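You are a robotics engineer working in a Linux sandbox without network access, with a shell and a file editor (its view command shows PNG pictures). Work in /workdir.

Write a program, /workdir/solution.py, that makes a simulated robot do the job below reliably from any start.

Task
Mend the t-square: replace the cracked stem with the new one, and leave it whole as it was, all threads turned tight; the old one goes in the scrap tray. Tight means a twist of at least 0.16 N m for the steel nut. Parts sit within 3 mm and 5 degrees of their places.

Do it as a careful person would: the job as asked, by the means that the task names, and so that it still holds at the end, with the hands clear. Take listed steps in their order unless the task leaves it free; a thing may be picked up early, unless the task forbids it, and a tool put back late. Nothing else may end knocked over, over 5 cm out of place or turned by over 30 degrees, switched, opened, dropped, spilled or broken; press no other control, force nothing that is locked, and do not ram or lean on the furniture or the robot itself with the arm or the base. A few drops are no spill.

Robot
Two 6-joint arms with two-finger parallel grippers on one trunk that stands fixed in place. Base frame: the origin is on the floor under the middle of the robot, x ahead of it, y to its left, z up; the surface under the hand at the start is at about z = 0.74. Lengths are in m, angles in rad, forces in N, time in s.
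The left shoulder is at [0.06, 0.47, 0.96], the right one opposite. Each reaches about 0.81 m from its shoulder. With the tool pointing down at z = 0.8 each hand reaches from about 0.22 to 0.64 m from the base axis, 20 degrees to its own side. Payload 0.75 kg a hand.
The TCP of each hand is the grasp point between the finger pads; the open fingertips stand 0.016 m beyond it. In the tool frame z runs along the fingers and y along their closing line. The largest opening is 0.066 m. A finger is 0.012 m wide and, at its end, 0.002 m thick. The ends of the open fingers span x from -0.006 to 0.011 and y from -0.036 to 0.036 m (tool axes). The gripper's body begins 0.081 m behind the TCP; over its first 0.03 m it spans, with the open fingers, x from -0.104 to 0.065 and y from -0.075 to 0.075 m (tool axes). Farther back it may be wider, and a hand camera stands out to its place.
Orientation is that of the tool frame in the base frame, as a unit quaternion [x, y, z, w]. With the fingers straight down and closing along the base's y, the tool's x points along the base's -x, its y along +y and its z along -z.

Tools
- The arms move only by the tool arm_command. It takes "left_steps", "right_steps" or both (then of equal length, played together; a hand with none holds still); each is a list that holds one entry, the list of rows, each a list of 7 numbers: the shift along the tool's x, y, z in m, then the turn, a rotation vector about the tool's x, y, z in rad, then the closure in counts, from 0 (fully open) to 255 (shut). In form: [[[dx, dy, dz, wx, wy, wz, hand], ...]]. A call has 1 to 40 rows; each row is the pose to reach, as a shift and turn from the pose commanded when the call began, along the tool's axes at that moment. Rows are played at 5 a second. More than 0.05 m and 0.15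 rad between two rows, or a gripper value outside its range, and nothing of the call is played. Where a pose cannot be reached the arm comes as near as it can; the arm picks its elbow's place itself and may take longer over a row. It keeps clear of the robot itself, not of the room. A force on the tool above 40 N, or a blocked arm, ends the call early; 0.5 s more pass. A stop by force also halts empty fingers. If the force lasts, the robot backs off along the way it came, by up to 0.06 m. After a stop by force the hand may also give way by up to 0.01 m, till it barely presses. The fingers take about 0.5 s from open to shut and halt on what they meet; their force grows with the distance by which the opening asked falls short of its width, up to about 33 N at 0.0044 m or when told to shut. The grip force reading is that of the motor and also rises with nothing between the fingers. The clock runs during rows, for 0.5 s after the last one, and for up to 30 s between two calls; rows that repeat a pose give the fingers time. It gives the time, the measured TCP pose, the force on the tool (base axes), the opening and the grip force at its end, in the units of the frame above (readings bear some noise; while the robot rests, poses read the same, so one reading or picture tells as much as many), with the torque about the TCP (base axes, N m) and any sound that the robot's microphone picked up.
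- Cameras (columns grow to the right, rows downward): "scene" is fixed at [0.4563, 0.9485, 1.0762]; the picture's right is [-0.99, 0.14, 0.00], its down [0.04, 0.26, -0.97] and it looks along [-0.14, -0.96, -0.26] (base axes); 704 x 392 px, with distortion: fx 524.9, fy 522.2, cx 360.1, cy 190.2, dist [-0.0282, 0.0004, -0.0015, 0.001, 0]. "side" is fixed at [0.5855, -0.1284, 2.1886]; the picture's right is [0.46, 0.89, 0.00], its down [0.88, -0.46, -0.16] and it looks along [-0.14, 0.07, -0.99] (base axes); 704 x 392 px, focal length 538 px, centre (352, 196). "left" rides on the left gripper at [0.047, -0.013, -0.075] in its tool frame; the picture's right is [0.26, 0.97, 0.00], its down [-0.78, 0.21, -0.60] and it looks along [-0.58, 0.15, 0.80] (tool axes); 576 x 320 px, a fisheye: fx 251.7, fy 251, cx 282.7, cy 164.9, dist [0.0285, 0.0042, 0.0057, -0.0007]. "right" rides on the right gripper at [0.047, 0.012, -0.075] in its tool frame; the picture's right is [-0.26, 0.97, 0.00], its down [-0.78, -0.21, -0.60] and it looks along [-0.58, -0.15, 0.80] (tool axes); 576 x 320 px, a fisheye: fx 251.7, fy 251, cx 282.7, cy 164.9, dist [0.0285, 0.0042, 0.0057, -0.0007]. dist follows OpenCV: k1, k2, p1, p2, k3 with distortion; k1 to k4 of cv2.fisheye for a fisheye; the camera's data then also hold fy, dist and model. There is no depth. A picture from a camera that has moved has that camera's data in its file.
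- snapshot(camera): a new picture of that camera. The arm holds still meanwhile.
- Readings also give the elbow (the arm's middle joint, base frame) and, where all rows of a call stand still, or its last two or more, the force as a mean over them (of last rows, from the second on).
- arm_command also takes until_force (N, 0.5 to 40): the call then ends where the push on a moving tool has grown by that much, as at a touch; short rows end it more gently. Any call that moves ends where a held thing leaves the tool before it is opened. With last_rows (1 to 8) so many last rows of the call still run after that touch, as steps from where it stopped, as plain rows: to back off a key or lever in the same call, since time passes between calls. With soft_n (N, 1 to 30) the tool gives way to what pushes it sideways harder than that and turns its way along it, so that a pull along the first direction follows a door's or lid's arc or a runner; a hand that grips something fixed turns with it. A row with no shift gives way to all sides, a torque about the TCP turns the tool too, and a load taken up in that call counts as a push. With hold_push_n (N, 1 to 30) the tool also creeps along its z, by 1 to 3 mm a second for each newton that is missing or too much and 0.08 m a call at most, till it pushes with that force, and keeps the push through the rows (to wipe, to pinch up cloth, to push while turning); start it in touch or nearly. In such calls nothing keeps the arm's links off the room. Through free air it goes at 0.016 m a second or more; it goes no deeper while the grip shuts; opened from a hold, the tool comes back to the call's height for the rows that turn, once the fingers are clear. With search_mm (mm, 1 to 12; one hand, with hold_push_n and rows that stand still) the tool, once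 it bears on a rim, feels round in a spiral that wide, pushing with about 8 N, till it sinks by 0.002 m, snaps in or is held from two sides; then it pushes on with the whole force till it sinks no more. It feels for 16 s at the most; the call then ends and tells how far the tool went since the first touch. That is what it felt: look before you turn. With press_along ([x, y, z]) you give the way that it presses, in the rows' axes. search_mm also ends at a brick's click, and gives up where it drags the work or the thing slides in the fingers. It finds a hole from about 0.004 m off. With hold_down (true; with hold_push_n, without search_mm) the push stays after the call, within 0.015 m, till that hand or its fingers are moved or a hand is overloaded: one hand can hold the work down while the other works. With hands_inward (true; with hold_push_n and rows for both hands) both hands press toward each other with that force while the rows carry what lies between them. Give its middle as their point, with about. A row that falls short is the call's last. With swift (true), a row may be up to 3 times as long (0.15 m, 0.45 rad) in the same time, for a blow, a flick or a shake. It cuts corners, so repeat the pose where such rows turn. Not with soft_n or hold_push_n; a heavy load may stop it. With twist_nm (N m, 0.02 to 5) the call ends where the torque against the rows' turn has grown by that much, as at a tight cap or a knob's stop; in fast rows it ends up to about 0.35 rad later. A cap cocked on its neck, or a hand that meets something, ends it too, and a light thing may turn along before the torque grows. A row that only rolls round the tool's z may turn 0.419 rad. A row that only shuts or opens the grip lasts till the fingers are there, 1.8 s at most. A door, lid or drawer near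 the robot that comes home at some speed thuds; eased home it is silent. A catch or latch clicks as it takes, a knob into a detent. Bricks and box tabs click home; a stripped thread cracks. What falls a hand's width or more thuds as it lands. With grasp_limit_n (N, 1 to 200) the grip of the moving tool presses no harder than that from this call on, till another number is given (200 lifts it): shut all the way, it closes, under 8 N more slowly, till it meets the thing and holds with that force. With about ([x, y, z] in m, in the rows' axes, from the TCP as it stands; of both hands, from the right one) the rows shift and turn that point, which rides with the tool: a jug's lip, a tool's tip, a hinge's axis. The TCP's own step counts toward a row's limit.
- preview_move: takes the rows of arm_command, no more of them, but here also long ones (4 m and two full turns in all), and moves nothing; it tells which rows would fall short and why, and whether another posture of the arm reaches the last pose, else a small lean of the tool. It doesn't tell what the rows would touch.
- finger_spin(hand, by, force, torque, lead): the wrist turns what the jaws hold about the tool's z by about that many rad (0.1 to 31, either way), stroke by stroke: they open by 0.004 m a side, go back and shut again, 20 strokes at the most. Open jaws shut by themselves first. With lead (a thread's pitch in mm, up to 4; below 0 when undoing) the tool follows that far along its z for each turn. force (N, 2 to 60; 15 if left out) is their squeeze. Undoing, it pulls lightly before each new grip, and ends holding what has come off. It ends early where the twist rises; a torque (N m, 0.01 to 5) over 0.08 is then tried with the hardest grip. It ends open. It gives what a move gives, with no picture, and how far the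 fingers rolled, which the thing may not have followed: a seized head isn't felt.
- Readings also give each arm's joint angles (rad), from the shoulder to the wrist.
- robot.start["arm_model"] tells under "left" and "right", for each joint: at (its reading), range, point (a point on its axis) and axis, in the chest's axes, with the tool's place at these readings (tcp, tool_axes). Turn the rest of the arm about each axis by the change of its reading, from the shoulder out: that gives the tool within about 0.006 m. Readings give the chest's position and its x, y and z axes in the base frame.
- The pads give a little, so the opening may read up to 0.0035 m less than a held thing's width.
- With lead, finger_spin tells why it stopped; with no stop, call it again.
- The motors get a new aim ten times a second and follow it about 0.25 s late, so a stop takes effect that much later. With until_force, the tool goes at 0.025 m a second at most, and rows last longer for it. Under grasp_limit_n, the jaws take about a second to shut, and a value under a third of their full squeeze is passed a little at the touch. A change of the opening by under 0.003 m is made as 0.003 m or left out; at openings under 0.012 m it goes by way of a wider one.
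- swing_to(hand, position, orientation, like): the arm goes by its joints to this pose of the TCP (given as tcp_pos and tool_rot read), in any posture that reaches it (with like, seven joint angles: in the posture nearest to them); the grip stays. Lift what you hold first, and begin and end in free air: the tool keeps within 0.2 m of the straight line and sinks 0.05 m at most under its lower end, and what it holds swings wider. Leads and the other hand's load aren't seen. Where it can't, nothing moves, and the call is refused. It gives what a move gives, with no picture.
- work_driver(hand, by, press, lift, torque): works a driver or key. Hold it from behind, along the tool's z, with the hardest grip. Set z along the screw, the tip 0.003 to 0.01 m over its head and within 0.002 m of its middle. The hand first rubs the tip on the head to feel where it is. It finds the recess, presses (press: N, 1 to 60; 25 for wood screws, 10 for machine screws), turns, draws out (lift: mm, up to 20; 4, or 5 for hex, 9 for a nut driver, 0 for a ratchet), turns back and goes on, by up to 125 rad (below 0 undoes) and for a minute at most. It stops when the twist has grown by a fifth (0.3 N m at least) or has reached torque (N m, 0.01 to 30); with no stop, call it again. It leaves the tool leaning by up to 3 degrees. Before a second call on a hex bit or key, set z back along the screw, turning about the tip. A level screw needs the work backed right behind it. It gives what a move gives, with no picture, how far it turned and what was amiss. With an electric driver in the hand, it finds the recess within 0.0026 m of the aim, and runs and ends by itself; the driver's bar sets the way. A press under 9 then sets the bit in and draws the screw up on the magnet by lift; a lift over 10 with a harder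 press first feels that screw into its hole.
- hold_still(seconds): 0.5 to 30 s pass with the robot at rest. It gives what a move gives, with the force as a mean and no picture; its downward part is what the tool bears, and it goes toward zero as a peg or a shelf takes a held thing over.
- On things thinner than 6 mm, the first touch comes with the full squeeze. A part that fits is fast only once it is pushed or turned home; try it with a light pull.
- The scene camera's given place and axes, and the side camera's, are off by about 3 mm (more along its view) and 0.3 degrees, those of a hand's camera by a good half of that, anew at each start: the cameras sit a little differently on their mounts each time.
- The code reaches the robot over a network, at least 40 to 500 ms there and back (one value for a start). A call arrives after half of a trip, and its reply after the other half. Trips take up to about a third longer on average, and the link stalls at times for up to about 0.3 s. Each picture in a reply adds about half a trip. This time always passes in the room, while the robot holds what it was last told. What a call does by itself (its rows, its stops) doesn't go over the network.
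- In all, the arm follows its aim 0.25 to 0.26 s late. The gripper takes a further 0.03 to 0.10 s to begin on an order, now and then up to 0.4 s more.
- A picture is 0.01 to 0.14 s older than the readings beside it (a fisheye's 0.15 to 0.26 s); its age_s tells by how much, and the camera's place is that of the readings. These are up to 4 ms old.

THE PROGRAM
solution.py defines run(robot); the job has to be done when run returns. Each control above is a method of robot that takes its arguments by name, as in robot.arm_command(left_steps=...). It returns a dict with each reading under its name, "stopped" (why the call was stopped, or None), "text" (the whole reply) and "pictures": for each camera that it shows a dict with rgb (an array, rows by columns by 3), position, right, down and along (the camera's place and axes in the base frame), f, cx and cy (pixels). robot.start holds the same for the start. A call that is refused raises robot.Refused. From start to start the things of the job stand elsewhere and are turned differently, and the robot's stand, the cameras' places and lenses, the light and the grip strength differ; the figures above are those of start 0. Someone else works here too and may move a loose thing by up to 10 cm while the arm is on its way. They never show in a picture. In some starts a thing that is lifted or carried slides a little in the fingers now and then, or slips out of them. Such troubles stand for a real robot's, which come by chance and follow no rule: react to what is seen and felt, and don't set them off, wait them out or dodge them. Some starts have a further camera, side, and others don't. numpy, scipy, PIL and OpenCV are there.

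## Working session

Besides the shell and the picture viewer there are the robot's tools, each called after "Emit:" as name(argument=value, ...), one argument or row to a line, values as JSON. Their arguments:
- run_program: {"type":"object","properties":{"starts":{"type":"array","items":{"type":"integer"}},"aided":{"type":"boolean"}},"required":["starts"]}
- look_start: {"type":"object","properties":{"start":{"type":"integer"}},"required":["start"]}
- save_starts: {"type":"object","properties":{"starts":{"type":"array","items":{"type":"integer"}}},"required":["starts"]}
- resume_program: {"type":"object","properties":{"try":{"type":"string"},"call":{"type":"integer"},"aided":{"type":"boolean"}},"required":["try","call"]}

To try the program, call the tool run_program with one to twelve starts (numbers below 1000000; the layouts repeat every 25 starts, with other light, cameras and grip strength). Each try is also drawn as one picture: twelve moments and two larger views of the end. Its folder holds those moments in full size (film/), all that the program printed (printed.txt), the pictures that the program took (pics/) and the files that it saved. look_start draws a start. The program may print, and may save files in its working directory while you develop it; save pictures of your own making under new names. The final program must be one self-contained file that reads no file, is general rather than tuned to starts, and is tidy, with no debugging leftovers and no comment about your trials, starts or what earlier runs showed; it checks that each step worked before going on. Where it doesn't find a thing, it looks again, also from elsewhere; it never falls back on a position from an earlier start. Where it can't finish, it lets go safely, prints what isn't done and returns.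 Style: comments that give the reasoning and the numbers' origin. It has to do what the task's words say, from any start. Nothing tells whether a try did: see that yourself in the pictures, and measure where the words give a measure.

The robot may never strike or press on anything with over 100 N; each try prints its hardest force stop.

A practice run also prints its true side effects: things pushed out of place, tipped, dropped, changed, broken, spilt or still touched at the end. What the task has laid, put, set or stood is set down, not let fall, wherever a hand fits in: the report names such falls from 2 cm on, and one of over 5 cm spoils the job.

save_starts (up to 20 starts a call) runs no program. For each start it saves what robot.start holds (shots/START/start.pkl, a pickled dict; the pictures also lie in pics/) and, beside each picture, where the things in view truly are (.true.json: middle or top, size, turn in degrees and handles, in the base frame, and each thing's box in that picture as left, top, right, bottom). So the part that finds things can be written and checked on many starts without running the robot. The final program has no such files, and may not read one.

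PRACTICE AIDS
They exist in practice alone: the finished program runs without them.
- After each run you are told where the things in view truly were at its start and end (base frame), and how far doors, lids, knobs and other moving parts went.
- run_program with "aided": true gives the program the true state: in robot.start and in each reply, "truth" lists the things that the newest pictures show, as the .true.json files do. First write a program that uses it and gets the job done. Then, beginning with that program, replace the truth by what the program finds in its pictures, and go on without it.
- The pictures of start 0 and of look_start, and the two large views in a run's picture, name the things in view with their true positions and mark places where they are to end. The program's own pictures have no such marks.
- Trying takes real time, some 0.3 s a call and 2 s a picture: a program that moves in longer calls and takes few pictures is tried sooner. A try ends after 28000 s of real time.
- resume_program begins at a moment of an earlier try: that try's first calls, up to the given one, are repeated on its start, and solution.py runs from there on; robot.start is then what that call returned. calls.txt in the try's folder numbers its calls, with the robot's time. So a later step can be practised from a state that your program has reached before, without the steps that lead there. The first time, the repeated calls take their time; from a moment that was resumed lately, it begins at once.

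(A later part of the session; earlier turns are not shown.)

```bash
cd /workdir && cat parts/80_job*
```

```text
# ---------------------------------------------------------------- the job

class Job(Hands):
    THREAD = 6 * MM  # a nut rises this far before it is free, 1 mm a turn
    TRIES = 8

    def __init__(self, robot):
        super().__init__(robot)
        self.slid = pose()  # how far the jig has been drawn from where it stood

    # ---- getting ready

    def survey(self):
        """Finds jig, tray and board, and where the mat is bare."""
        for arm in (self.right, self.left):
            arm.go(pose((0.34, np.sign(arm.chain.shoulder[1]) * 0.23, MAT + 0.28), downward(0)))
        for thing, y in ((self.jig, 0.05), (self.tray, 0.3), (self.board, -0.35)):
            if not thing.known:
                self.find(thing, (0.45, y))
        # Once both hands have seen the jig, each knows where the other is.
        middle = apply(self.where(self.jig), (0.14, 0, 0))
        for point in ((middle[0] - 0.05, min(middle[1], -0.12)), (0.36, 0.35), (0.36, 0.1)):
            view = self.look_out([[*point, MAT]], 0.24)
            self.look(view, self.jig)
            self.chart(view)
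        self.stand_by(self.right)

    def put_off(self, item):
        """A fallen nut that is not found or got at may lie under the old stem; it waits till that is gone."""
        return (item in self.nuts and item.missed > 1 and item.undone > self.THREAD
                and self.old.holder is not self.tray)

    def find_all(self):
        for item in self.things + self.parts:
            if (item.lost if item in self.parts else not item.known) and not self.put_off(item):
                self.find(item)

    def in_reach(self, jig, spare):
        """Whether the left hand gets to both nuts upright, as it must to turn them."""
        places = [apply(jig, nut.home[:3, 3] + UP * up) for nut in self.nuts for up in (0.02, 0.05)]
        return all(self.left.reaches(pose(place, downward(0)), spare) for place in places)

    def bring_jig_near(self):
        """Draws the jig nearer if a nut is out of reach, by the least that will do."""
        jig = self.where(self.jig)
        if self.in_reach(jig, self.SPARE):
            return
        # Drawn sideways at its head, a plate turns about a point 0.7 of its length away.
        pivot = pose((0.21, 0, 0))
        moves = sorted(((a, x, y) for a in np.arange(-24, 25, 2) * DEG for x in np.arange(-0.1, 0.101, 0.01)
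                        for y in np.arange(-0.06, 0.061, 0.01)), key=lambda m: np.hypot(0.21 * m[0], 2 * np.hypot(*m[1:])))
        rim = Shape([box(-47, 327, -102, 102, 0, 1, "plate")]).points  # the plate and 12 mm around it
        for move in moves:
            at = lambda share: jig @ pivot @ flat_pose(share * move[1], share * move[2], 0, share * move[0]) @ inverse(pivot)
            if (self.in_reach(at(1), 3 * self.SPARE)
                    and not any(self.height_at(apply(at(share), rim))[1].any() for share in (0.5, 1))):
                return self.slide_jig(at(1))
        raise Setback("the nuts are out of reach")

    def slide_jig(self, goal):
        """Takes the jig by the two stop blocks at the near end of the head and slides it along the mat."""
        arm, jig = self.left, self.jig
        for part in self.held_by(arm):
            self.set_aside(arm, part)
        goal = inverse(self.where(jig)) @ goal
        grips = [pinch((0, side * 0.058, PLATE_TOP + 4 * MM), -side * np.pi / 2, lean * DEG, 1.5 * MM)
                 for lean in (0, 10, 20, 30, 40) for side in (-1, 1)]
        ends = [raised(self.where(jig) @ T, up) for T in (pose(), goal) for up in (0, 0.07)]
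        grip = next((grip for spare in (self.SPARE, 0) for grip in grips
                     if all(arm.reaches(T @ grip, spare) for T in ends)), None)
        if grip is None:
            raise Setback("the setting jig is out of reach")
        self.travel(arm, raised(self.where(jig) @ grip, 0.035))
        arm.jaws(OPENING)
        for _ in range(2):
            self.check(arm, jig)
            arm.go(self.where(jig) @ grip, speed=0.04)
        arm.settle(self.where(jig) @ grip)
        arm.jaws(0)
        if abs(arm.opening - 0.053) > 0.003:  # the blocks' outer faces are 54 mm apart
            raise Setback("the fingers did not get hold of the setting jig")
        self.check(arm, jig)
        goal, beyond = self.where(jig) @ goal, np.zeros(6)
        for tries in range(5):
            before = self.where(jig)
            hold = inverse(before) @ arm.tool
            way = gap(arm.tool, goal @ hold)
            note("slide", way[:2] * 1e3, way[5] / DEG, arm.reply["left_force"], arm.reply["left_ft_torque"], tr("setting jig"))  # DEV
            if np.linalg.norm(way[:2]) < 2 * MM and abs(way[5]) < 1.5 * DEG:
                break
            # The drag holds the soft joints back, so what they fell short is added to the aim.
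            beyond += way * [1, 1, 0, 0, 0, 0.3] * (tries > 0)
            arm.go(shifted(goal @ hold, np.clip(beyond, -0.015, 0.015)), speed=0.025, free=False)
            self.map.move(jig, arm.tool @ inverse(hold))
            self.map.loosen(jig, 3 * MM, 2 * DEG)
            self.check(arm, jig)
            self.slid = self.where(jig) @ inverse(before) @ self.slid
        arm.jaws(OPENING)
        arm.rise(0.04, speed=0.06)
        self.map.loosen(jig, 1 * MM, 1 * DEG)
        self.check(arm, jig)

    def put_jig_back(self):
        if np.abs(self.slid - pose()).max() > 0:
            self.slide_jig(inverse(self.slid) @ self.where(self.jig))

    # ---- the nuts

    def put_by(self, nut):
        """Stands a loose nut upright on a free spot; one that has toppled, in up to three goes."""
        arm = self.left
        for _ in range(4):
            self.take(arm, nut)
            if arm.upright:
                arm.wind(0)
            self.set_aside(arm, nut)
            if not nut.lost:
                return
            self.find(nut)
        raise Setback(f"the {nut.name} cannot be stood up")

    def grip_on_stud(self, nut, start, inset=0.0):
        """Winds the open hand to `start` and takes a nut on its stud. Gives its rise over the seat.

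        With `inset` the nut comes that much nearer to the pads' middle, off the wrist's axis.
        """
        arm = self.left
        over = lambda: pose(self.where(nut)[:3, 3] + UP * self.NUT_GRIP, downward(heading(arm.tool))) @ pose((-inset, 0, 0))
        if np.linalg.norm((over() - arm.tool)[:3, 3]) > 0.008 or not arm.upright:
            self.travel(arm, raised(self.where(nut) @ self.nut_grips(nut)[0], 0.025))
        arm.jaws(NUT_WIDTH + 0.02)
        # As the wrist winds back, the fingertips sweep over the strip.
        clearance = arm.tool[2, 3] - TIP - MAT - NUT_SEAT
        if clearance < 4 * MM:
            arm.rise(6 * MM - clearance, speed=0.04)
        arm.wind(start)
        if (arm.tool - over())[2, 3] > 0.012:
            self.check(arm, self.jig)
            arm.go(raised(over(), 2 * MM), speed=0.04)
        nut.sure = False
        self.map.loosen(self.jig, 0.7 * MM, 0.3 * DEG)  # turning a nut may shift the jig a little
        if not self.see(self.check(arm, self.jig), nut, leeway((0.3, 0.3, 1), 0.3)):
            raise self.lose(nut)
        rise = float(np.clip((nut.place - nut.home)[2, 3], 0, self.THREAD))
        nut.place = raised(nut.home, rise)
        for _ in range(3):
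            arm.settle(over())
            rep(arm, "grip", self.where(nut))  # DEV
            # The head lies loose between low blocks, and a hand that crept upward would lift it out.
            self.shut_on(arm, nut, press=4 * MM)
            # The pads end 4 mm beside the TCP, and near their edge they would squeeze the nut out.
            across, _, down = (inverse(arm.tool) @ over())[:3, 3]
            note("shut", across * 1e3, down * 1e3, arm.reply["left_force"], arm.lag[BIG].ravel() * 1e3)  # DEV
            if abs(across) < 1.7 * MM and down < 3 * MM:
                return rise
            arm.jaws(NUT_WIDTH + 0.02)
        raise Setback(f"the fingers do not get a good hold of the {nut.name}")

    def wandered(self, start, across, up):
        """Whether the left hand has moved from a pose, as it does when its pads slip round a nut."""
        way = (self.left.tool - start)[:3, 3]
        return np.linalg.norm(way[:2]) > across or way[2] > up

    def stroke(self, angle, pieces, **options):
        """Turns the held nut, the hand's place being checked after each piece. False if the twist ended it."""
        arm, start = self.left, self.left.tool
        try:
            for _ in range(pieces):
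                free = arm.roll(angle / pieces, **options)
                if self.wandered(start, 4.5 * MM, 3.5 * MM) or not self.holds(arm, self.nuts[0]):
                    raise Setback("the pads have wandered off the nut")
            return free
        except Setback:
            self.seat_head()
            raise

    def seat_head(self):
        """Presses the square down by its stem, in case its head has been rocked up between the blocks."""
        arm, T = self.left, self.where(self.jig) @ self.old.home @ self.head_grips()[0]
        arm.jaws(NUT_WIDTH + 0.02)
        self.travel(arm, raised(T, 0.05))
        arm.jaws(0)
        arm.go(raised(T, -3 * MM), speed=0.03, free=False)  # 10 mm into the stem: about 10 N
        rep(arm, "seat head", self.where(self.jig)); note(tr("walnut square head", "setting jig"))  # DEV
        arm.rise(0.06, speed=0.08)
        self.map.loosen(self.jig, 4 * MM, 2 * DEG)

    def twists(self, nut, step):
        """Grips a nut anew and turns it by small steps, yielding the twist that each takes.

        It goes 0.7 rad at most: 0.2 to take up the give, and a twelfth of a turn. The nut lies
        nearer to the pads' middle for this, where they hold a high twist best.
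        """
        arm, sense = self.left, np.sign(step)
        self.grip_on_stud(nut, -0.3 * sense, inset=2 * MM)
        start = arm.tool
        for _ in range(round(0.7 / abs(step))):
            arm.roll(step)
            yield sense * arm.reply["left_ft_torque"][2]
            if self.wandered(start, 2.5 * MM, 1.5 * MM):
                break

    def loosen(self, nut):
        """Breaks a tight nut loose: till little more is felt than the wrist's own 0.04 N m."""
        for _ in range(4):
            twists = list(self.twists(nut, -0.1))
            note("loosen", np.array(twists), tr("steel nut"))  # DEV
            if len(twists) > 4 and np.mean(twists[-3:]) < 0.1:
                break

    def remove_nut(self, nut):
        arm, stroke = self.left, STROKE / (2 * np.pi) * MM
        if nut.on_studs and not nut.undone:
            self.loosen(nut)
        for _ in range(14):
            if not nut.on_studs:
                break
            rise = self.grip_on_stud(nut, STROKE / 2)
            self.stroke(-STROKE, 3)
            nut.place = raised(nut.home, min(rise + stroke, self.THREAD))
            # The turns count only as far as the pictures show that the nut has followed.
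            nut.undone = min(nut.undone, rise + MM) + stroke
            note("undo", rise * 1e3, nut.undone * 1e3, tr("steel nut"))  # DEV
            if nut.undone > self.THREAD + 0.3 * MM:
                self.take_over(arm, nut, pose(UP * self.NUT_GRIP, downward(heading(arm.tool) - yaw_of(self.where(nut)))))
        else:
            raise Setback(f"the {nut.name} does not come off")
        if not self.put_off(nut):
            self.put_by(nut)

    def fit_nut(self, nut):
        arm = self.left
        if not nut.on_studs:
            self.take(arm, nut)
            if -nut.place[2, 2] < np.cos(8 * DEG):  # askew in the fingers, it could not be turned
                self.put_by(nut)
                self.take(arm, nut)
            self.put_on(arm, nut, NUT_SEAT + self.THREAD)
        for _ in range(14):
            rise = self.grip_on_stud(nut, -STROKE / 2)
            # The stop on twist comes late in fast rows, so the last turns are made at half speed.
            free = self.stroke(STROKE, 1, rate=0.4 if rise > 1.8 * MM else 0.2, twist_nm=0.1)
            turned = arm.rolled + STROKE / 2
            rise -= turned / (2 * np.pi) * MM
            nut.place = raised(nut.home, max(rise, 0))
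            rep(arm, "stroke to %.2f" % (rise * 1e3), self.where(self.jig)); note(tr("steel nut"))  # DEV
            if not free and rise > 2 * MM:
                arm.roll(-min(turned + 0.2, STROKE))  # it binds well above its seat: ease it back
            elif not free and self.tighten(nut):
                break
        else:
            raise Setback(f"the {nut.name} did not come tight")
        arm.jaws(NUT_WIDTH + 0.012)
        arm.rise(0.03, speed=0.08)
        self.confirm(nut, 4 * MM)  # its height shows less well from here than it did between the fingers

    def tighten(self, nut):
        """Turns a seated nut on in small steps; True if it took more than the 0.16 N m asked for.

        The reading holds about 0.04 N m of the wrist's own friction and 0.025 of noise, so the
        mean of two should reach 0.28. A weak gripper slips before that, with a peak each time the
        pads ride over one of the nut's twelve corners; then two fresh grips have to reach 0.21.
        """
        peaks = []
        for _ in range(4):
            twists = [0.0]
            for twist in self.twists(nut, 0.05):
                twists.append(twist)
                if np.mean(twists[-2:]) > 0.28:
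                    break
            peaks.append(np.convolve(twists, [0.5, 0.5]).max())
            note("tighten", np.array(twists), tr("steel nut"))  # DEV
            if peaks[-1] > 0.28 or sum(peak > 0.21 for peak in peaks) >= 2:
                return True
            if peaks[-1] < 0.14:  # it is not on its seat after all
                break
        return False

    def confirm(self, part, within):
        """Makes sure by a picture that a part sits down on its seat."""
        if not self.see(self.check(self.left, self.jig), part, leeway((0.5, 0.5, 2), (2, 1, 0.5))):
            raise self.lose(part)
        note("confirm", part.name, (part.place - part.home)[:3, 3] * 1e3)  # DEV
        off = (part.place - part.home)[:3, 3]
        if max(np.linalg.norm(off[:2]), off[2]) > within:
            raise Setback(f"the {part.name} is not down on its seat")
        part.place, part.sure = part.home, True

    # ---- strip and stems

    def remove_strip(self):
        self.take(self.left, self.strip)
        self.set_aside(self.left, self.strip)

    def fit_strip(self):
        self.take(self.left, self.strip)
        if abs(self.strip.place[0, 3]) > 0.014 or self.strip.place[0, 2] > 0.15:  # held too far off for the studs
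            self.remove_strip()
            self.take(self.left, self.strip)
        self.put_on(self.left, self.strip, STRIP_SEAT)
        self.left.rise(0.035, speed=0.08)
        self.confirm(self.strip, 2.5 * MM)

    def scrap_old_stem(self):
        arm, stem = self.left, self.old
        inside = lambda: (np.abs(apply(inverse(self.where(self.tray)), self.outline(stem))) < [0.182, 0.067, 0.02]).all()
        if stem.missed > 1 and stem.holder is not arm and inside():  # it has slipped in, out of the fingers' reach
            return self.hand_to(stem, self.tray)
        # The tail points away from the robot, and the stem's middle goes to the tray's.
        way = 0 if np.cos(yaw_of(self.where(self.tray))) > 0 else np.pi
        place = flat_pose(0, 0, TRAY_FLOOR, way) @ pose((-0.134, 0, 0))
        self.take(arm, stem, self.head_grips() + self.fallen_grips(arm, stem, 0, self.where(self.tray) @ place))
        self.lay_stem(arm, stem, self.tray, place, 5 * MM)  # the fingertips stand out below the stem
        if not inside():
            raise Setback("the cracked stem does not lie inside the scrap tray")

    def hand_over(self):
        """The right hand fetches the new stem by its tail and holds it out for the left."""
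        left, right, stem = self.left, self.right, self.new
        if stem.holder is not right and self.choose(right, stem, self.tail_grips()) is None:
            # It has fallen so that its tail cannot be had, and first goes back on its board.
            place = pose(UP * BOARD_SEAT)
            self.stand_by(left)
            self.take(right, stem, self.fallen_grips(right, stem, np.pi, self.where(self.board) @ place))
            self.lay_stem(right, stem, self.board, place, 1 * MM)
        grip = self.head_grips()[0]
        meeting = flat_pose(0.42, 0.15, MAT + 0.07, -np.pi / 2)  # both arms reach it with room to spare
        self.travel(left, pose((0, 0.08, 0.08)) @ meeting @ grip)
        left.jaws(OPENING)
        self.take(right, stem, self.tail_grips())
        right.go(meeting @ inverse(stem.place))
        self.see_held(self.snap(right), stem)
        place = stem.place
        for height, shift, angle in ((0.05, 8, 3), (0.02, 2, 1), (0, 1, 1)):
            T = raised(self.where(stem) @ grip, height)
            left.go(T, speed=0.08 if height else 0.04)
            if not self.see(self.snap(left), stem, leeway(shift, angle, (0.08, 0, 0))):
                stem.place = place
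                raise Setback("the left hand does not see the new stem")
        left.settle(self.where(stem) @ grip)
        self.shut_on(left, stem)
        self.take_over(left, stem, grip)
        right.jaws(OPENING)
        right.rise(0.04, speed=0.15)
        self.stand_by(right)

    def fit_new_stem(self):
        arm, stem = self.left, self.new
        for nut in self.nuts:
            if not nut.sure:
                self.put_by(nut)
        if stem.holder is self.right or stem.holder is not arm and self.choose(arm, stem, self.head_grips()) is None:
            self.hand_over()
        self.take(arm, stem)
        self.put_on(arm, stem, STEM_SEAT)
        arm.rise(0.045, speed=0.08)
        self.confirm(stem, 2.5 * MM)

    # ---- the whole

    def steps(self):
        first, second = self.nuts
        return [("take off the first nut", lambda: self.remove_nut(first)),
                ("take off the second nut", lambda: self.remove_nut(second)),
                ("take off the clamp strip", self.remove_strip),
                ("lay the cracked stem in the scrap tray", self.scrap_old_stem),
                ("fit the new stem", self.fit_new_stem),
                ("fit the clamp strip", self.fit_strip),
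                ("screw the first nut tight", lambda: self.fit_nut(first)),
                ("screw the second nut tight", lambda: self.fit_nut(second))]

    def attempt(self, *actions):
        """Does some actions in a row, and all of them again after a setback. True once they are done."""
        for tries in range(self.TRIES):
            try:
                if tries:
                    self.recover()
                for action in actions:
                    action()
                return True
            except (Setback, self.robot.Refused) as setback:
                print(f"setback: {setback}")
                note("SETBACK", setback)  # DEV
        return False

    def let_go(self):
        """Sets down whatever is still held, and takes both hands away."""
        for arm in (self.left, self.right):
            for part in self.held_by(arm):
                self.lay_down(arm, part)
            self.stand_by(arm)
            arm.jaws(OPENING)

    def work(self):
        undone = self.steps()
        resumed = hasattr(self, "step"); undone = undone[getattr(self, "step", 0):]  # DEV
        if resumed: self.survey = lambda: None  # DEV
        if self.attempt(self.survey):
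            self.__dict__.pop("survey", None); self.step = 8 - len(undone); checkpoint(self, "s%d" % self.step)  # DEV
            while undone and self.attempt(self.find_all, self.bring_jig_near, undone[0][1]):
                undone.pop(0)
                self.step = 8 - len(undone); checkpoint(self, "s%d" % self.step)  # DEV
        missing = [name for name, _ in undone]
        if not self.attempt(self.let_go if undone else self.find_all, self.put_jig_back):
            missing.append("put the setting jig back")
        if not self.attempt(self.let_go):
            missing.append("take the hands away")
        print("not done: " + "; ".join(missing) if missing else "the t-square is mended")


def run(robot):
    Job(robot).work()
```

```bash
cd /workdir && cat parts/35_find* parts/50_world* && cat harness.py | head -80
```

```text
# ---------------------------------------------------------------- searching a picture for a shape

def hues(log):
    """Red against green, and green against blue."""
    return np.stack([log[..., 0] - log[..., 1], log[..., 1] - log[..., 2]], -1)


def kinds(hue, mat):
    """How much a hue looks like mat, grey, wood or the tray's red, going by the mat's own hue."""
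    known = hues(np.array([LOG_COLOUR[name] for name in ("mat", "plate", "maple", "tray")]))
    known[3] = (known[2] + known[3]) / 2  # glare and shade leave the red much paler
    distance = (((hue - mat)[..., None, :] - (known - known[0])) ** 2).sum(-1)
    weight = np.exp(-(distance - distance.min(-1, keepdims=True)) / (2 * 0.09**2))
    return weight / weight.sum(-1, keepdims=True)


def colours_at(view, pixels, clear):
    """The kinds of colour at some pixels, fading out in the dark."""
    flat = view.sample(cv2.GaussianBlur(view.log, (0, 0), 1.2), pixels)
    hue, grey = hues(flat), flat.mean(-1)
    # In glare the red is cut off first, which would make pale wood look green.
    hue[..., 0] = np.where(flat[..., 0] > np.log(250), hue.max(-1), hue[..., 0])
    # A camera's colour cast shifts all hues alike, by up to 0.08; the lit mat shows how.
    mat = hues(LOG_COLOUR["mat"])
    like = clear & (grey > np.log(60)) & (np.linalg.norm(hue - mat, axis=-1) < 0.13)
    if like.sum() > 100:
        mat = np.median(hue[like], 0)
    return kinds(hue, mat) * np.clip(np.exp(grey) / 40, 0, 1)[..., None]


def colour_plan(shape, cell):
    """Places on and around a shape, seen from above, and each kind of colour's worth there."""
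    low, high = shape.points[:, :2].min(0) - 0.02, shape.points[:, :2].max(0) + 0.02
    grid = np.stack(np.meshgrid(*[np.arange(a, b, cell / 2) for a, b in zip(low, high)]), -1)
    places = grid.reshape(-1, 2)
    depth, colour, _ = shape.hit(pose(-100 * UP), unit(np.c_[places, np.full(len(places), -100)]))
    on = np.isfinite(depth)
    width = 2 * int(0.018 / (cell / 2)) + 1
    near = cv2.dilate(on.reshape(grid.shape[:2]).astype(np.uint8), np.ones((width, width), np.uint8))
    around = (near.ravel() > 0) & ~on
    kind = kinds(hues(colour), hues(LOG_COLOUR["mat"])).argmax(1)
    own = np.bincount(kind[on], minlength=4) > 0.2 * on.sum()
    # Each of the shape's main colours has an equal say, and so has the absence of them around it.
    worth = np.zeros((len(places), 4))
    worth[around] = np.where(own, -1, 1) / around.sum()
    for k in range(4):
        cells = on & (kind == k)
        worth[cells] = np.where(np.arange(4) == k, 1, -1) / max(cells.sum(), 0.2 * on.sum())
    return places, worth / np.abs(worth[:, 0]).sum()


def doubled(x, y):
    """A direction with its angle doubled, so that an edge looks the same from either side."""
    return np.stack([x * x - y * y, 2 * x * y], -1)


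def likely_poses(view, camera, shape, height, count):
    """Scores and level poses at which a shape's plan best matches the picture, laid flat at a height.

    Big things go by their colours, which a lean of the camera by some degrees leaves in place.
    Nuts and strip have none of their own, so they go by the direction of their edges.
    """
    # The plane is sampled around what the middle of the picture's upper half shows.
    eye, sight = inverse(camera)[:3, 3], unit([0, -0.3, 1]) @ camera[:3, :3]
    distance = (height - eye[2]) / sight[2]
    by_colour = shape not in (NUT, STRIP)
    cell = 6 * MM if by_colour else 1.5 * MM
    line, (x, y, _) = np.arange(-1.4 * distance, 1.4 * distance, cell), eye + distance * sight
    grid = np.stack(np.broadcast_arrays(x + line, y + line[:, None], height), -1)
    pixels = view.project(apply(camera, grid))
    clear = view.inside(pixels) & (view.sample(view.blocked, pixels) == 0)
    if not clear.any():
        return []
    if by_colour:
        features = colours_at(view, pixels, clear)
        places, worth = colour_plan(shape, cell)
    else:
        flat = view.sample(view.log, pixels)
        features = doubled(*np.gradient(flat, axis=(1, 0))).sum(2)
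        features /= np.linalg.norm(features, axis=-1, keepdims=True) + 0.1**2
        top = (shape.points[:, 2] > shape.points[:, 2].max() - MM)
        places = shape.points[top, :2]
        # Many things have two long edges, so the strip's round ends count more.
        weight = 1 + 2.0 * (np.abs(shape.tangents[top, 0]) > 0.3) * (shape is STRIP)
    features = cv2.GaussianBlur((features * clear[..., None]).astype(np.float32), (0, 0), 0.8)
    middle = (places.min(0) + places.max(0)) / 2
    half = int(np.linalg.norm(places - middle, axis=1).max() / cell) + 2
    features = np.pad(features, ((half, half), (half, half), (0, 0)))
    period = 1 if shape is NUT else 180 if shape is STRIP else 360
    yaws = np.arange(0, period, 4) * DEG
    scores = []
    for yaw in yaws:
        R = turn(UP * yaw)[:2, :2]
        if not by_colour:
            along = shape.tangents[top, :2] @ R.T
            worth = doubled(along[:, 1], -along[:, 0]) * weight[:, None] / weight.sum()
        column, row = (np.rint((places - middle) @ R.T / cell).astype(int) + half).T
        stencil = np.zeros((2 * half + 1, 2 * half + 1, worth.shape[1]), np.float32)
        np.add.at(stencil, (row, column), worth)
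        scores.append(cv2.matchTemplate(features, stencil, cv2.TM_CCORR))
    scores, poses = np.array(scores), []
    if shape is NUT:  # it mirrors the room, so in the hand's shadow it is a bright spot however it lies
        grey = flat.mean(-1)
        around = [np.roll(cv2.blur(grey, (5, 5)), np.rint(0.019 / cell * np.array([np.cos(a), np.sin(a)])).astype(int), (0, 1))
                  for a in np.arange(8) * np.pi / 4]
        scores += np.clip(cv2.blur(grey, (7, 7)) - np.sort(around, 0)[-2], 0, 0.4) * clear
    for _ in range(count):
        k, row, column = np.unravel_index(scores.argmax(), scores.shape)
        poses.append((scores.max(), flat_pose(*grid[row, column], yaws[k]) @ pose(np.r_[-middle, 0])))
        similar = np.abs(wrap(yaws - yaws[k], period * DEG)) < 20 * DEG
        scores[similar, max(row - 7, 0):row + 8, max(column - 7, 0):column + 8] = -np.inf
    return poses


# ---------------------------------------------------------------- what is where

MAT = 0.74


class Thing:
    """Something that stands on the mat; its x, y and yaw are part of the map."""

    def __init__(self, name, shape, index):
        self.name, self.shape, self.span = name, shape, slice(index, index + 3)
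        self.known, self.missed = False, 0


class Map:
    """A Kalman filter over both arms' joint offsets and the things' places.

    A picture shows only how a thing lies to the camera. But things lie level at known heights,
    which gives the hand's true lean and height, and the arm's travel between pictures sorts
    out the rest.
    """

    def __init__(self, arms):
        self.arms = arms
        self.spans = {arm: slice(6 * k, 6 * k + 6) for k, arm in enumerate(arms)}
        self.state = np.zeros(6 * len(arms))
        self.covariance = np.zeros((len(self.state),) * 2)
        self.last = {arm: arm.read for arm in arms}
        for arm in arms:
            self.doubt(arm, 5 * MM, 3.5 * DEG, MIDDLING)  # "some millimetres and mostly 2 to 6 degrees"

    def add(self, name, shape):
        thing = Thing(name, shape, len(self.state))
        self.state = np.r_[self.state, 0, 0, 0]
        self.covariance = np.pad(self.covariance, (0, 3))
        return thing

    def pose(self, thing):
        x, y, yaw = self.state[thing.span]
        return flat_pose(x, y, MAT, yaw)

    def move(self, thing, T):
        self.state[thing.span] = T[0, 3], T[1, 3], yaw_of(T)

    def loosen(self, thing, shift, angle):
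        self.covariance[thing.span, thing.span] += np.diag([shift, shift, angle]) ** 2

    def doubt(self, arm, shift, angle, q):
        """Lets the arm's offsets be off by as much more as moves its tool that far in posture q."""
        J = arm.true_pose(q)[1]
        back = np.linalg.solve(J.T @ J + 1e-3 * np.eye(6), J.T)
        self.covariance[self.spans[arm], self.spans[arm]] += back @ spread(shift, angle) @ back.T

    def drift(self, arm):
        """Sag and backlash change with posture: by about 2 % of the way, and with the wrist's turn."""
        moved = gap(self.last[arm], arm.read)
        way, turned = np.linalg.norm(moved[:3]), np.linalg.norm(moved[3:])
        self.last[arm] = arm.read
        self.doubt(arm, min(0.25 * MM + 0.02 * way + 0.6 * MM * turned, 4 * MM),
                   min(0.1 * DEG + 3 * DEG * way + 0.2 * DEG * turned, 1.0 * DEG), arm.q)

    def expect(self, arm, thing):
        """The thing's pose in camera axes, how the state moves it, and its covariance."""
        (tool, J), T = arm.true_pose(arm.q), self.pose(thing)
        camera = arm.mount @ inverse(tool)
        H = np.zeros((6, len(self.state)))
        H[:, self.spans[arm]] = -carry_over(camera @ pose(tool[:3, 3])) @ J
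        H[:, thing.span] = carry_over(camera @ pose(T[:3, 3]))[:, [0, 1, 5]]
        return camera @ T, H, H @ self.covariance @ H.T

    def sighted(self, arm, thing, T):
        """Sets a thing's place anew, known to 8 mm and 3 degrees along the camera's line of sight."""
        self.move(thing, T)
        self.covariance[thing.span, :] = self.covariance[:, thing.span] = 0
        self.loosen(thing, 0.3, 1.0)
        seen, H, _ = self.expect(arm, thing)
        own = inverse(seen @ pose(thing.shape.points.mean(0)))
        x, y, z = own[:3, 3]
        H = np.array([[1, 0, -x / z, 0, 0, 0], [0, 1, -y / z, 0, 0, 0], [0, 0, 0, 0, 0, 1]]) @ carry_over(own) @ H
        shared = H @ self.covariance
        self.covariance -= shared.T @ np.linalg.solve(shared @ H.T + np.diag([8 * MM, 8 * MM, 3 * DEG]) ** 2, shared)

    def correct(self, arm, thing, found):
        expected, H, prior = self.expect(arm, thing)
        step = step_of(found.T @ inverse(expected))
        if step @ np.linalg.solve(prior, step) > 8**2:  # it has moved, or a picture has misled the map
            self.loosen(thing, 15 * MM, 2 * DEG)
            self.doubt(arm, 3 * MM, 1.5 * DEG, arm.q)
            _, H, prior = self.expect(arm, thing)
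            note("SURPRISE", thing.name)  # DEV
        gain = self.covariance @ H.T @ np.linalg.inv(prior)
        self.state = self.state + gain @ step
        self.covariance = self.covariance - gain @ (prior - found.covariance) @ gain.T
        self.covariance = (self.covariance + self.covariance.T) / 2
        for each in self.arms:
            each.offset = self.state[self.spans[each]].copy()


# ======== development harness (not part of the final program)
import pickle,io,base64,zlib
LOG=[]
class Spy:
    def __init__(s,robot,n=0): s.r=robot; s.start=robot.start; s.Refused=robot.Refused; s.n=n; s.last=robot.start; s.seen=robot.start.get('truth',[])
    def __getattr__(s,name):
        def call(**kw):
            r=getattr(s.r,name)(**kw); s.n+=1; s.last=r
            if r.get('truth'): s.seen=r['truth']
            for l in extra(r):
                if l and not l.startswith(QUIET): note('TEXT',name,l[:200])
            LOG.append((s.n,name,kw,r)); return r
        return call
SPY=None
QUIET=('taken',)
def tr(*names):
    return [(t['name'][:9],t['centre'],t['yaw'],t['tilt']) for t in SPY.seen if t['name'] in names and 'centre' in t]
def extra(r):
    return [l for l in r['text'].split('\n') if not any(l.startswith(k) for k in ('left_','right_','chest','time','left joints','right joints'))]
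def note(*a): print(f'[{SPY.n}]',*a,file=open('notes.txt','a'))
def rep(arm,tag,frame=None):
    r=arm.reply; T=arm.tool if frame is None else inverse(frame)@arm.tool
    note(f'{tag} t={r["time"]} tcp',np.round(T[:3,3]*1e3,1),'tilt',np.round(T[:2,2]/DEG,1),'j6 %.2f'%arm.q[5],'w',arm.opening,'F',r.get(arm.side+'_mean force',r[arm.side+'_force']),'Mz',r[arm.side+'_ft_torque'][2],'g',r[arm.side+'_grasp_force'],r['stopped'] or '',extra(r) or '')
class P(pickle.Pickler):
    def persistent_id(s,o):
        if o is SPY: return 'SPY'
        if isinstance(o,type) and globals().get(o.__name__) is o and o.__module__==P.__module__: return o.__name__
        if isinstance(o,Shape):
            for k,v in globals().items():
                if v is o: return k
class U(pickle.Unpickler):
    def persistent_load(s,k): return globals()[k]
def checkpoint(job,name):
    b=io.BytesIO(); P(b,protocol=2).dump((SPY.n,job)); open(f'cp_{name}.pkl','wb').write(b.getvalue()); note('checkpoint',name)
KEEP=[]
def keep(V,name,f):
    KEEP.append((SPY.n,name,V.rgb.astype(np.uint8) if not KEEP or KEEP[-1][0]!=SPY.n else KEEP[-1][2],{k:v for k,v in V.__dict__.items() if k not in('rgb','log','arm','hidden')},V.arm.mount,V.arm.opening,f.T,(f.edges.pixels,f.found) if f.count else None))
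RESUME=None
def run(robot):
    global SPY
    np.set_printoptions(precision=2,suppress=True,linewidth=200)
    SPY=Spy(robot); pickle.dump({k:v for k,v in robot.start.items() if k!='pictures'},open('start.pkl','wb'))
    try:
        if RESUME:
            SPY.n,job=U(io.BytesIO(zlib.decompress(base64.b64decode(RESUME)))).load()
        else: job=Job(SPY)
        job.work()
    except Exception as e:
        import traceback; note(traceback.format_exc()); print('FAILED',SPY.n,repr(e))
    finally: pickle.dump([(n,a,k,{x:y for x,y in r.items() if x!='pictures'}) for n,a,k,r in LOG],open('log.pkl','wb')); pickle.dump(KEEP,open('keep.pkl','wb'))
```

```bash
cd /workdir && for s in 5 8; do echo == $s; grep -nE "JOLT|SETBACK|spot " runs/036_start$s/notes.txt | cut -c1-150 | head -70; done
```

```text
== 5
2:[4] spot setting jig [0.47 0.17] -88 0.85 0.87 470 827
3:[4] spot setting jig [ 0.48 -0.12] 92 0.61 0.48 258 216
4:[4] spot setting jig [0.46 0.24] -88 0.85 0.87 471 830
5:[4] spot setting jig [ 0.48 -0.17] 92 0.71 0.38 233 192
6:[6] spot setting jig [0.47 0.17] -84 0.86 0.85 421 868
7:[6] spot setting jig [ 0.46 -0.1 ] 84 0.40 0.74 78 93
8:[6] spot setting jig [ 0.52 -0.07] 104 0.66 0.74 142 178
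9:[6] spot setting jig [0.46 0.26] -84 0.27 0.19 150 -184
10:[8] spot scrap tray [0.49 0.31] 0 0.95 0.98 98 150
11:[8] spot scrap tray [0.49 0.31] -176 0.88 0.98 89 137
12:[8] spot scrap tray [0.54 0.31] 0 0.33 0.04 49 -53
13:[8] spot scrap tray [0.54 0.31] 180 0.34 0.04 50 -51
14:[10] spot scrap tray [0.49 0.32] 180 0.90 0.99 129 232
15:[10] spot scrap tray [0.48 0.32] 0 0.91 0.99 129 230
16:[10] spot scrap tray [0.53 0.32] 0 0.96 0.99 139 249
17:[10] spot scrap tray [0.53 0.32] 180 0.97 0.99 139 246
19:[12] spot spare stem board [ 0.58 -0.31] 168 0.78 0.75 224 275
20:[12] spot spare stem board [ 0.31 -0.24] -16 0.55 0.28 175 92
21:[12] spot spare stem board [ 0.27 -0.23] -16 0.62 0.05 159 67
22:[12] spot spare stem board [ 0.62 -0.33] 164 0.79 0.77 227 284
23:[14] spot spare stem board [ 0.58 -0.31] 168 0.78 0.67 309 377
24:[14] spot spare stem board [ 0.31 -0.25] -12 0.51 0.29 201 89
25:[14] spot spare stem board [ 0.26 -0.24] -12 0.65 0.17 210 119
26:[14] spot spare stem board [ 0.53 -0.3 ] 168 0.78 0.67 309 377
31:[21] JOLT setting jig 75 mm 100 deg, turn -17
33:[25] SETBACK the setting jig is not where it was
34:[29] spot setting jig [0.49 0.18] -92 0.84 0.82 442 947
35:[29] spot setting jig [ 0.48 -0.1 ] 88 0.43 0.36 122 49
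36:[29] spot setting jig [0.49 0.23] -92 0.36 0.35 180 38
37:[29] spot setting jig [0.3  0.21] -16 0.11 0.09 30 -144
38:[31] spot setting jig [ 0.48 -0.1 ] 88 0.65 0.65 190 205
39:[31] spot setting jig [0.49 0.18] -88 0.86 0.88 488 985
40:[31] spot setting jig [0.48 0.26] -88 0.41 0.20 172 -8
41:[31] spot setting jig [ 0.48 -0.06] 88 0.65 0.63 188 198
162:[261] JOLT scrap tray 75 mm 93 deg, turn 11
166:[265] SETBACK the scrap tray is not where it was
167:[269] spot scrap tray [0.65 0.64] -148 0.00 0.04 0 -57
168:[269] spot scrap tray [0.65 0.64] 32 0.00 0.04 0 -55
169:[269] spot scrap tray [0.75 0.71] 36 0.00 0.00 0 0
170:[269] spot scrap tray [0.75 0.71] -144 0.00 0.00 0 0
171:[271] spot scrap tray [0.73 0.65] -144 0.00 0.05 0 -51
172:[271] spot scrap tray [0.73 0.65] 36 0.00 0.04 0 -53
173:[271] spot scrap tray [0.84 0.72] -144 0.00 0.00 0 0
174:[271] spot scrap tray [0.83 0.72] 36 0.00 0.00 0 0
175:[273] spot scrap tray [0.58 0.42] 84 0.76 0.89 34 92
176:[273] spot scrap tray [0.58 0.42] -96 0.76 0.89 34 92
177:[273] spot scrap tray [0.68 0.32] 12 0.14 0.39 3 -7
178:[273] spot scrap tray [0.68 0.33] -168 0.12 0.32 3 -9
179:[275] spot scrap tray [0.5  0.42] 84 0.74 0.91 35 96
180:[275] spot scrap tray [0.5  0.41] -96 0.73 0.89 35 94
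181:[275] spot scrap tray [0.6  0.33] -168 0.11 0.27 3 -11
182:[275] spot scrap tray [0.59 0.33] 12 0.18 0.39 4 -6
183:[277] spot scrap tray [0.56 0.65] 36 0.00 0.04 0 -56
184:[277] spot scrap tray [0.57 0.65] -144 0.00 0.04 0 -47
185:[277] spot scrap tray [0.68 0.73] 36 0.00 0.00 0 0
186:[277] spot scrap tray [0.67 0.73] -144 0.00 0.00 0 0
187:[279] spot scrap tray [0.61 0.58] -144 0.02 0.05 1 -45
188:[279] spot scrap tray [0.62 0.58] 36 0.00 0.05 0 -48
189:[279] spot scrap tray [0.7  0.64] -144 0.00 0.00 0 0
190:[279] spot scrap tray [0.71 0.65] 36 0.00 0.00 0 0
191:[281] spot scrap tray [0.68 0.58] 36 0.00 0.04 0 -46
192:[281] spot scrap tray [0.68 0.58] -144 0.00 0.04 0 -47
193:[281] spot scrap tray [0.79 0.65] 36 0.00 0.00 0 0
194:[281] spot scrap tray [0.79 0.65] -144 0.00 0.00 0 0
195:[283] spot scrap tray [0.58 0.41] 104 0.13 0.20 6 -25
196:[283] spot scrap tray [0.58 0.41] -76 0.16 0.24 7 -19
197:[283] spot scrap tray [0.77 0.72] -144 0.00 0.04 0 -49
198:[283] spot scrap tray [0.76 0.72] 36 0.00 0.04 0 -53
199:[285] spot scrap tray [0.77 0.56] 36 0.00 0.04 0 -52
200:[285] spot scrap tray [0.77 0.57] -144 0.00 0.04 0 -46
== 8
2:[4] spot setting jig [0.48 0.19] -64 0.82 0.87 599 1083
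3:[4] spot setting jig [ 0.61 -0.06] 116 0.46 0.36 319 149
4:[4] spot setting jig [ 0.64 -0.11] 116 0.41 0.19 264 -10
5:[4] spot setting jig [0.51 0.14] -64 0.82 0.87 599 1083
6:[6] spot setting jig [0.49 0.19] -60 0.87 0.89 552 994
7:[6] spot setting jig [ 0.63 -0.05] 120 0.48 0.17 231 50
8:[6] spot setting jig [ 0.66 -0.1 ] 120 0.51 0.05 213 18
9:[6] spot setting jig [0.46 0.24] -60 0.87 0.89 552 994
10:[8] spot scrap tray [0.47 0.37] -4 0.87 0.98 75 127
11:[8] spot scrap tray [0.48 0.37] 176 0.84 0.98 71 121
12:[8] spot scrap tray [0.52 0.37] -4 0.33 0.03 38 -38
13:[8] spot scrap tray [0.53 0.37] 176 0.33 0.02 40 -47
14:[10] spot scrap tray [0.47 0.38] 180 0.87 0.83 125 198
15:[10] spot scrap tray [0.47 0.38] 0 0.87 0.83 125 198
16:[10] spot scrap tray [0.52 0.38] 180 0.95 0.96 139 240
17:[10] spot scrap tray [0.52 0.38] 0 0.39 0.02 56 -35
19:[12] spot spare stem board [ 0.56 -0.24] -176 0.78 0.66 135 156
20:[12] spot spare stem board [ 0.29 -0.26] 0 0.61 0.33 117 77
21:[12] spot spare stem board [ 0.61 -0.24] -176 0.79 0.70 140 167
22:[12] spot spare stem board [ 0.25 -0.26] 0 0.72 0.20 106 75
23:[14] spot spare stem board [ 0.56 -0.25] -176 0.73 0.71 362 394
24:[14] spot spare stem board [ 0.29 -0.27] 4 0.43 0.24 239 34
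25:[14] spot spare stem board [ 0.24 -0.27] 4 0.61 0.12 263 132
26:[14] spot spare stem board [ 0.51 -0.25] -176 0.69 0.55 341 321
31:[21] JOLT setting jig 22 mm 242 deg, turn 7
33:[25] SETBACK the setting jig is not where it was
34:[29] spot setting jig [0.51 0.19] -64 0.88 0.84 583 1075
35:[29] spot setting jig [ 0.63 -0.06] 116 0.57 0.35 276 182
36:[29] spot setting jig [ 0.65 -0.12] 116 0.60 0.22 244 118
37:[29] spot setting jig [ 0.66 -0.17] 112 0.62 0.13 166 72
38:[31] spot setting jig [0.5  0.19] -64 0.87 0.91 544 1063
39:[31] spot setting jig [ 0.63 -0.06] 116 0.61 0.53 262 248
40:[31] spot setting jig [ 0.65 -0.1 ] 116 0.61 0.53 257 242
41:[31] spot setting jig [0.48 0.24] -64 0.87 0.91 544 1063
164:[245] JOLT scrap tray 74 mm 138 deg, turn 15
168:[249] SETBACK the scrap tray is not where it was
169:[253] spot scrap tray [0.58 0.69] 36 0.00 0.04 0 -48
170:[253] spot scrap tray [0.58 0.69] -144 0.00 0.04 0 -47
171:[253] spot scrap tray [0.38 0.44] 112 0.04 0.06 3 -93
172:[253] spot scrap tray [0.39 0.45] -64 0.03 0.05 2 -82
173:[255] spot scrap tray [0.66 0.69] 36 0.00 0.04 0 -48
174:[255] spot scrap tray [0.66 0.69] -144 0.00 0.04 0 -49
175:[255] spot scrap tray [0.47 0.44] -60 0.03 0.06 2 -66
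176:[255] spot scrap tray [0.48 0.44] 116 0.03 0.06 2 -77
177:[257] spot scrap tray [0.45 0.36] -12 1.00 0.67 23 23
178:[257] spot scrap tray [0.45 0.36] 168 0.92 0.67 23 22
179:[257] spot scrap tray [0.5  0.35] 172 1.00 0.67 21 21
180:[257] spot scrap tray [0.5  0.35] -8 1.00 0.67 23 23
181:[259] spot scrap tray [0.39 0.36] 172 1.00 0.67 20 20
182:[259] spot scrap tray [0.39 0.36] -8 1.00 0.67 19 19
183:[259] spot scrap tray [0.45 0.47] -96 0.69 0.92 36 95
184:[259] spot scrap tray [0.44 0.36] 172 1.00 0.67 19 19
185:[261] spot scrap tray [0.53 0.7 ] 36 0.00 0.05 0 -44
186:[261] spot scrap tray [0.52 0.69] -144 0.00 0.05 0 -44
187:[261] spot scrap tray [0.32 0.45] -64 0.03 0.05 2 -89
188:[261] spot scrap tray [0.31 0.44] 112 0.04 0.06 3 -92
189:[263] spot scrap tray [0.55 0.62] -144 0.00 0.05 0 -49
190:[263] spot scrap tray [0.56 0.62] 36 0.00 0.05 0 -49
191:[263] spot scrap tray [0.65 0.69] 36 0.00 0.00 0 0
192:[263] spot scrap tray [0.66 0.69] -144 0.00 0.00 0 0
193:[265] spot scrap tray [0.63 0.62] 36 0.00 0.04 0 -53
194:[265] spot scrap tray [0.63 0.62] -144 0.00 0.04 0 -51
195:[265] spot scrap tray [0.67 0.66] -144 0.00 0.00 0 0
196:[265] spot scrap tray [0.68 0.66] 36 0.00 0.00 0 0
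197:[267] spot scrap tray [0.53 0.37] -172 0.05 0.13 2 -21
198:[267] spot scrap tray [0.53 0.37] 8 0.02 0.12 1 -28
199:[267] spot scrap tray [0.42 0.47] -96 0.76 0.99 35 99
200:[267] spot scrap tray [0.42 0.47] 84 0.78 0.99 35 99
201:[269] spot scrap tray [0.52 0.58] 36 0.00 0.04 0 -49
202:[269] spot scrap tray [0.52 0.59] -144 0.00 0.05 0 -45
```

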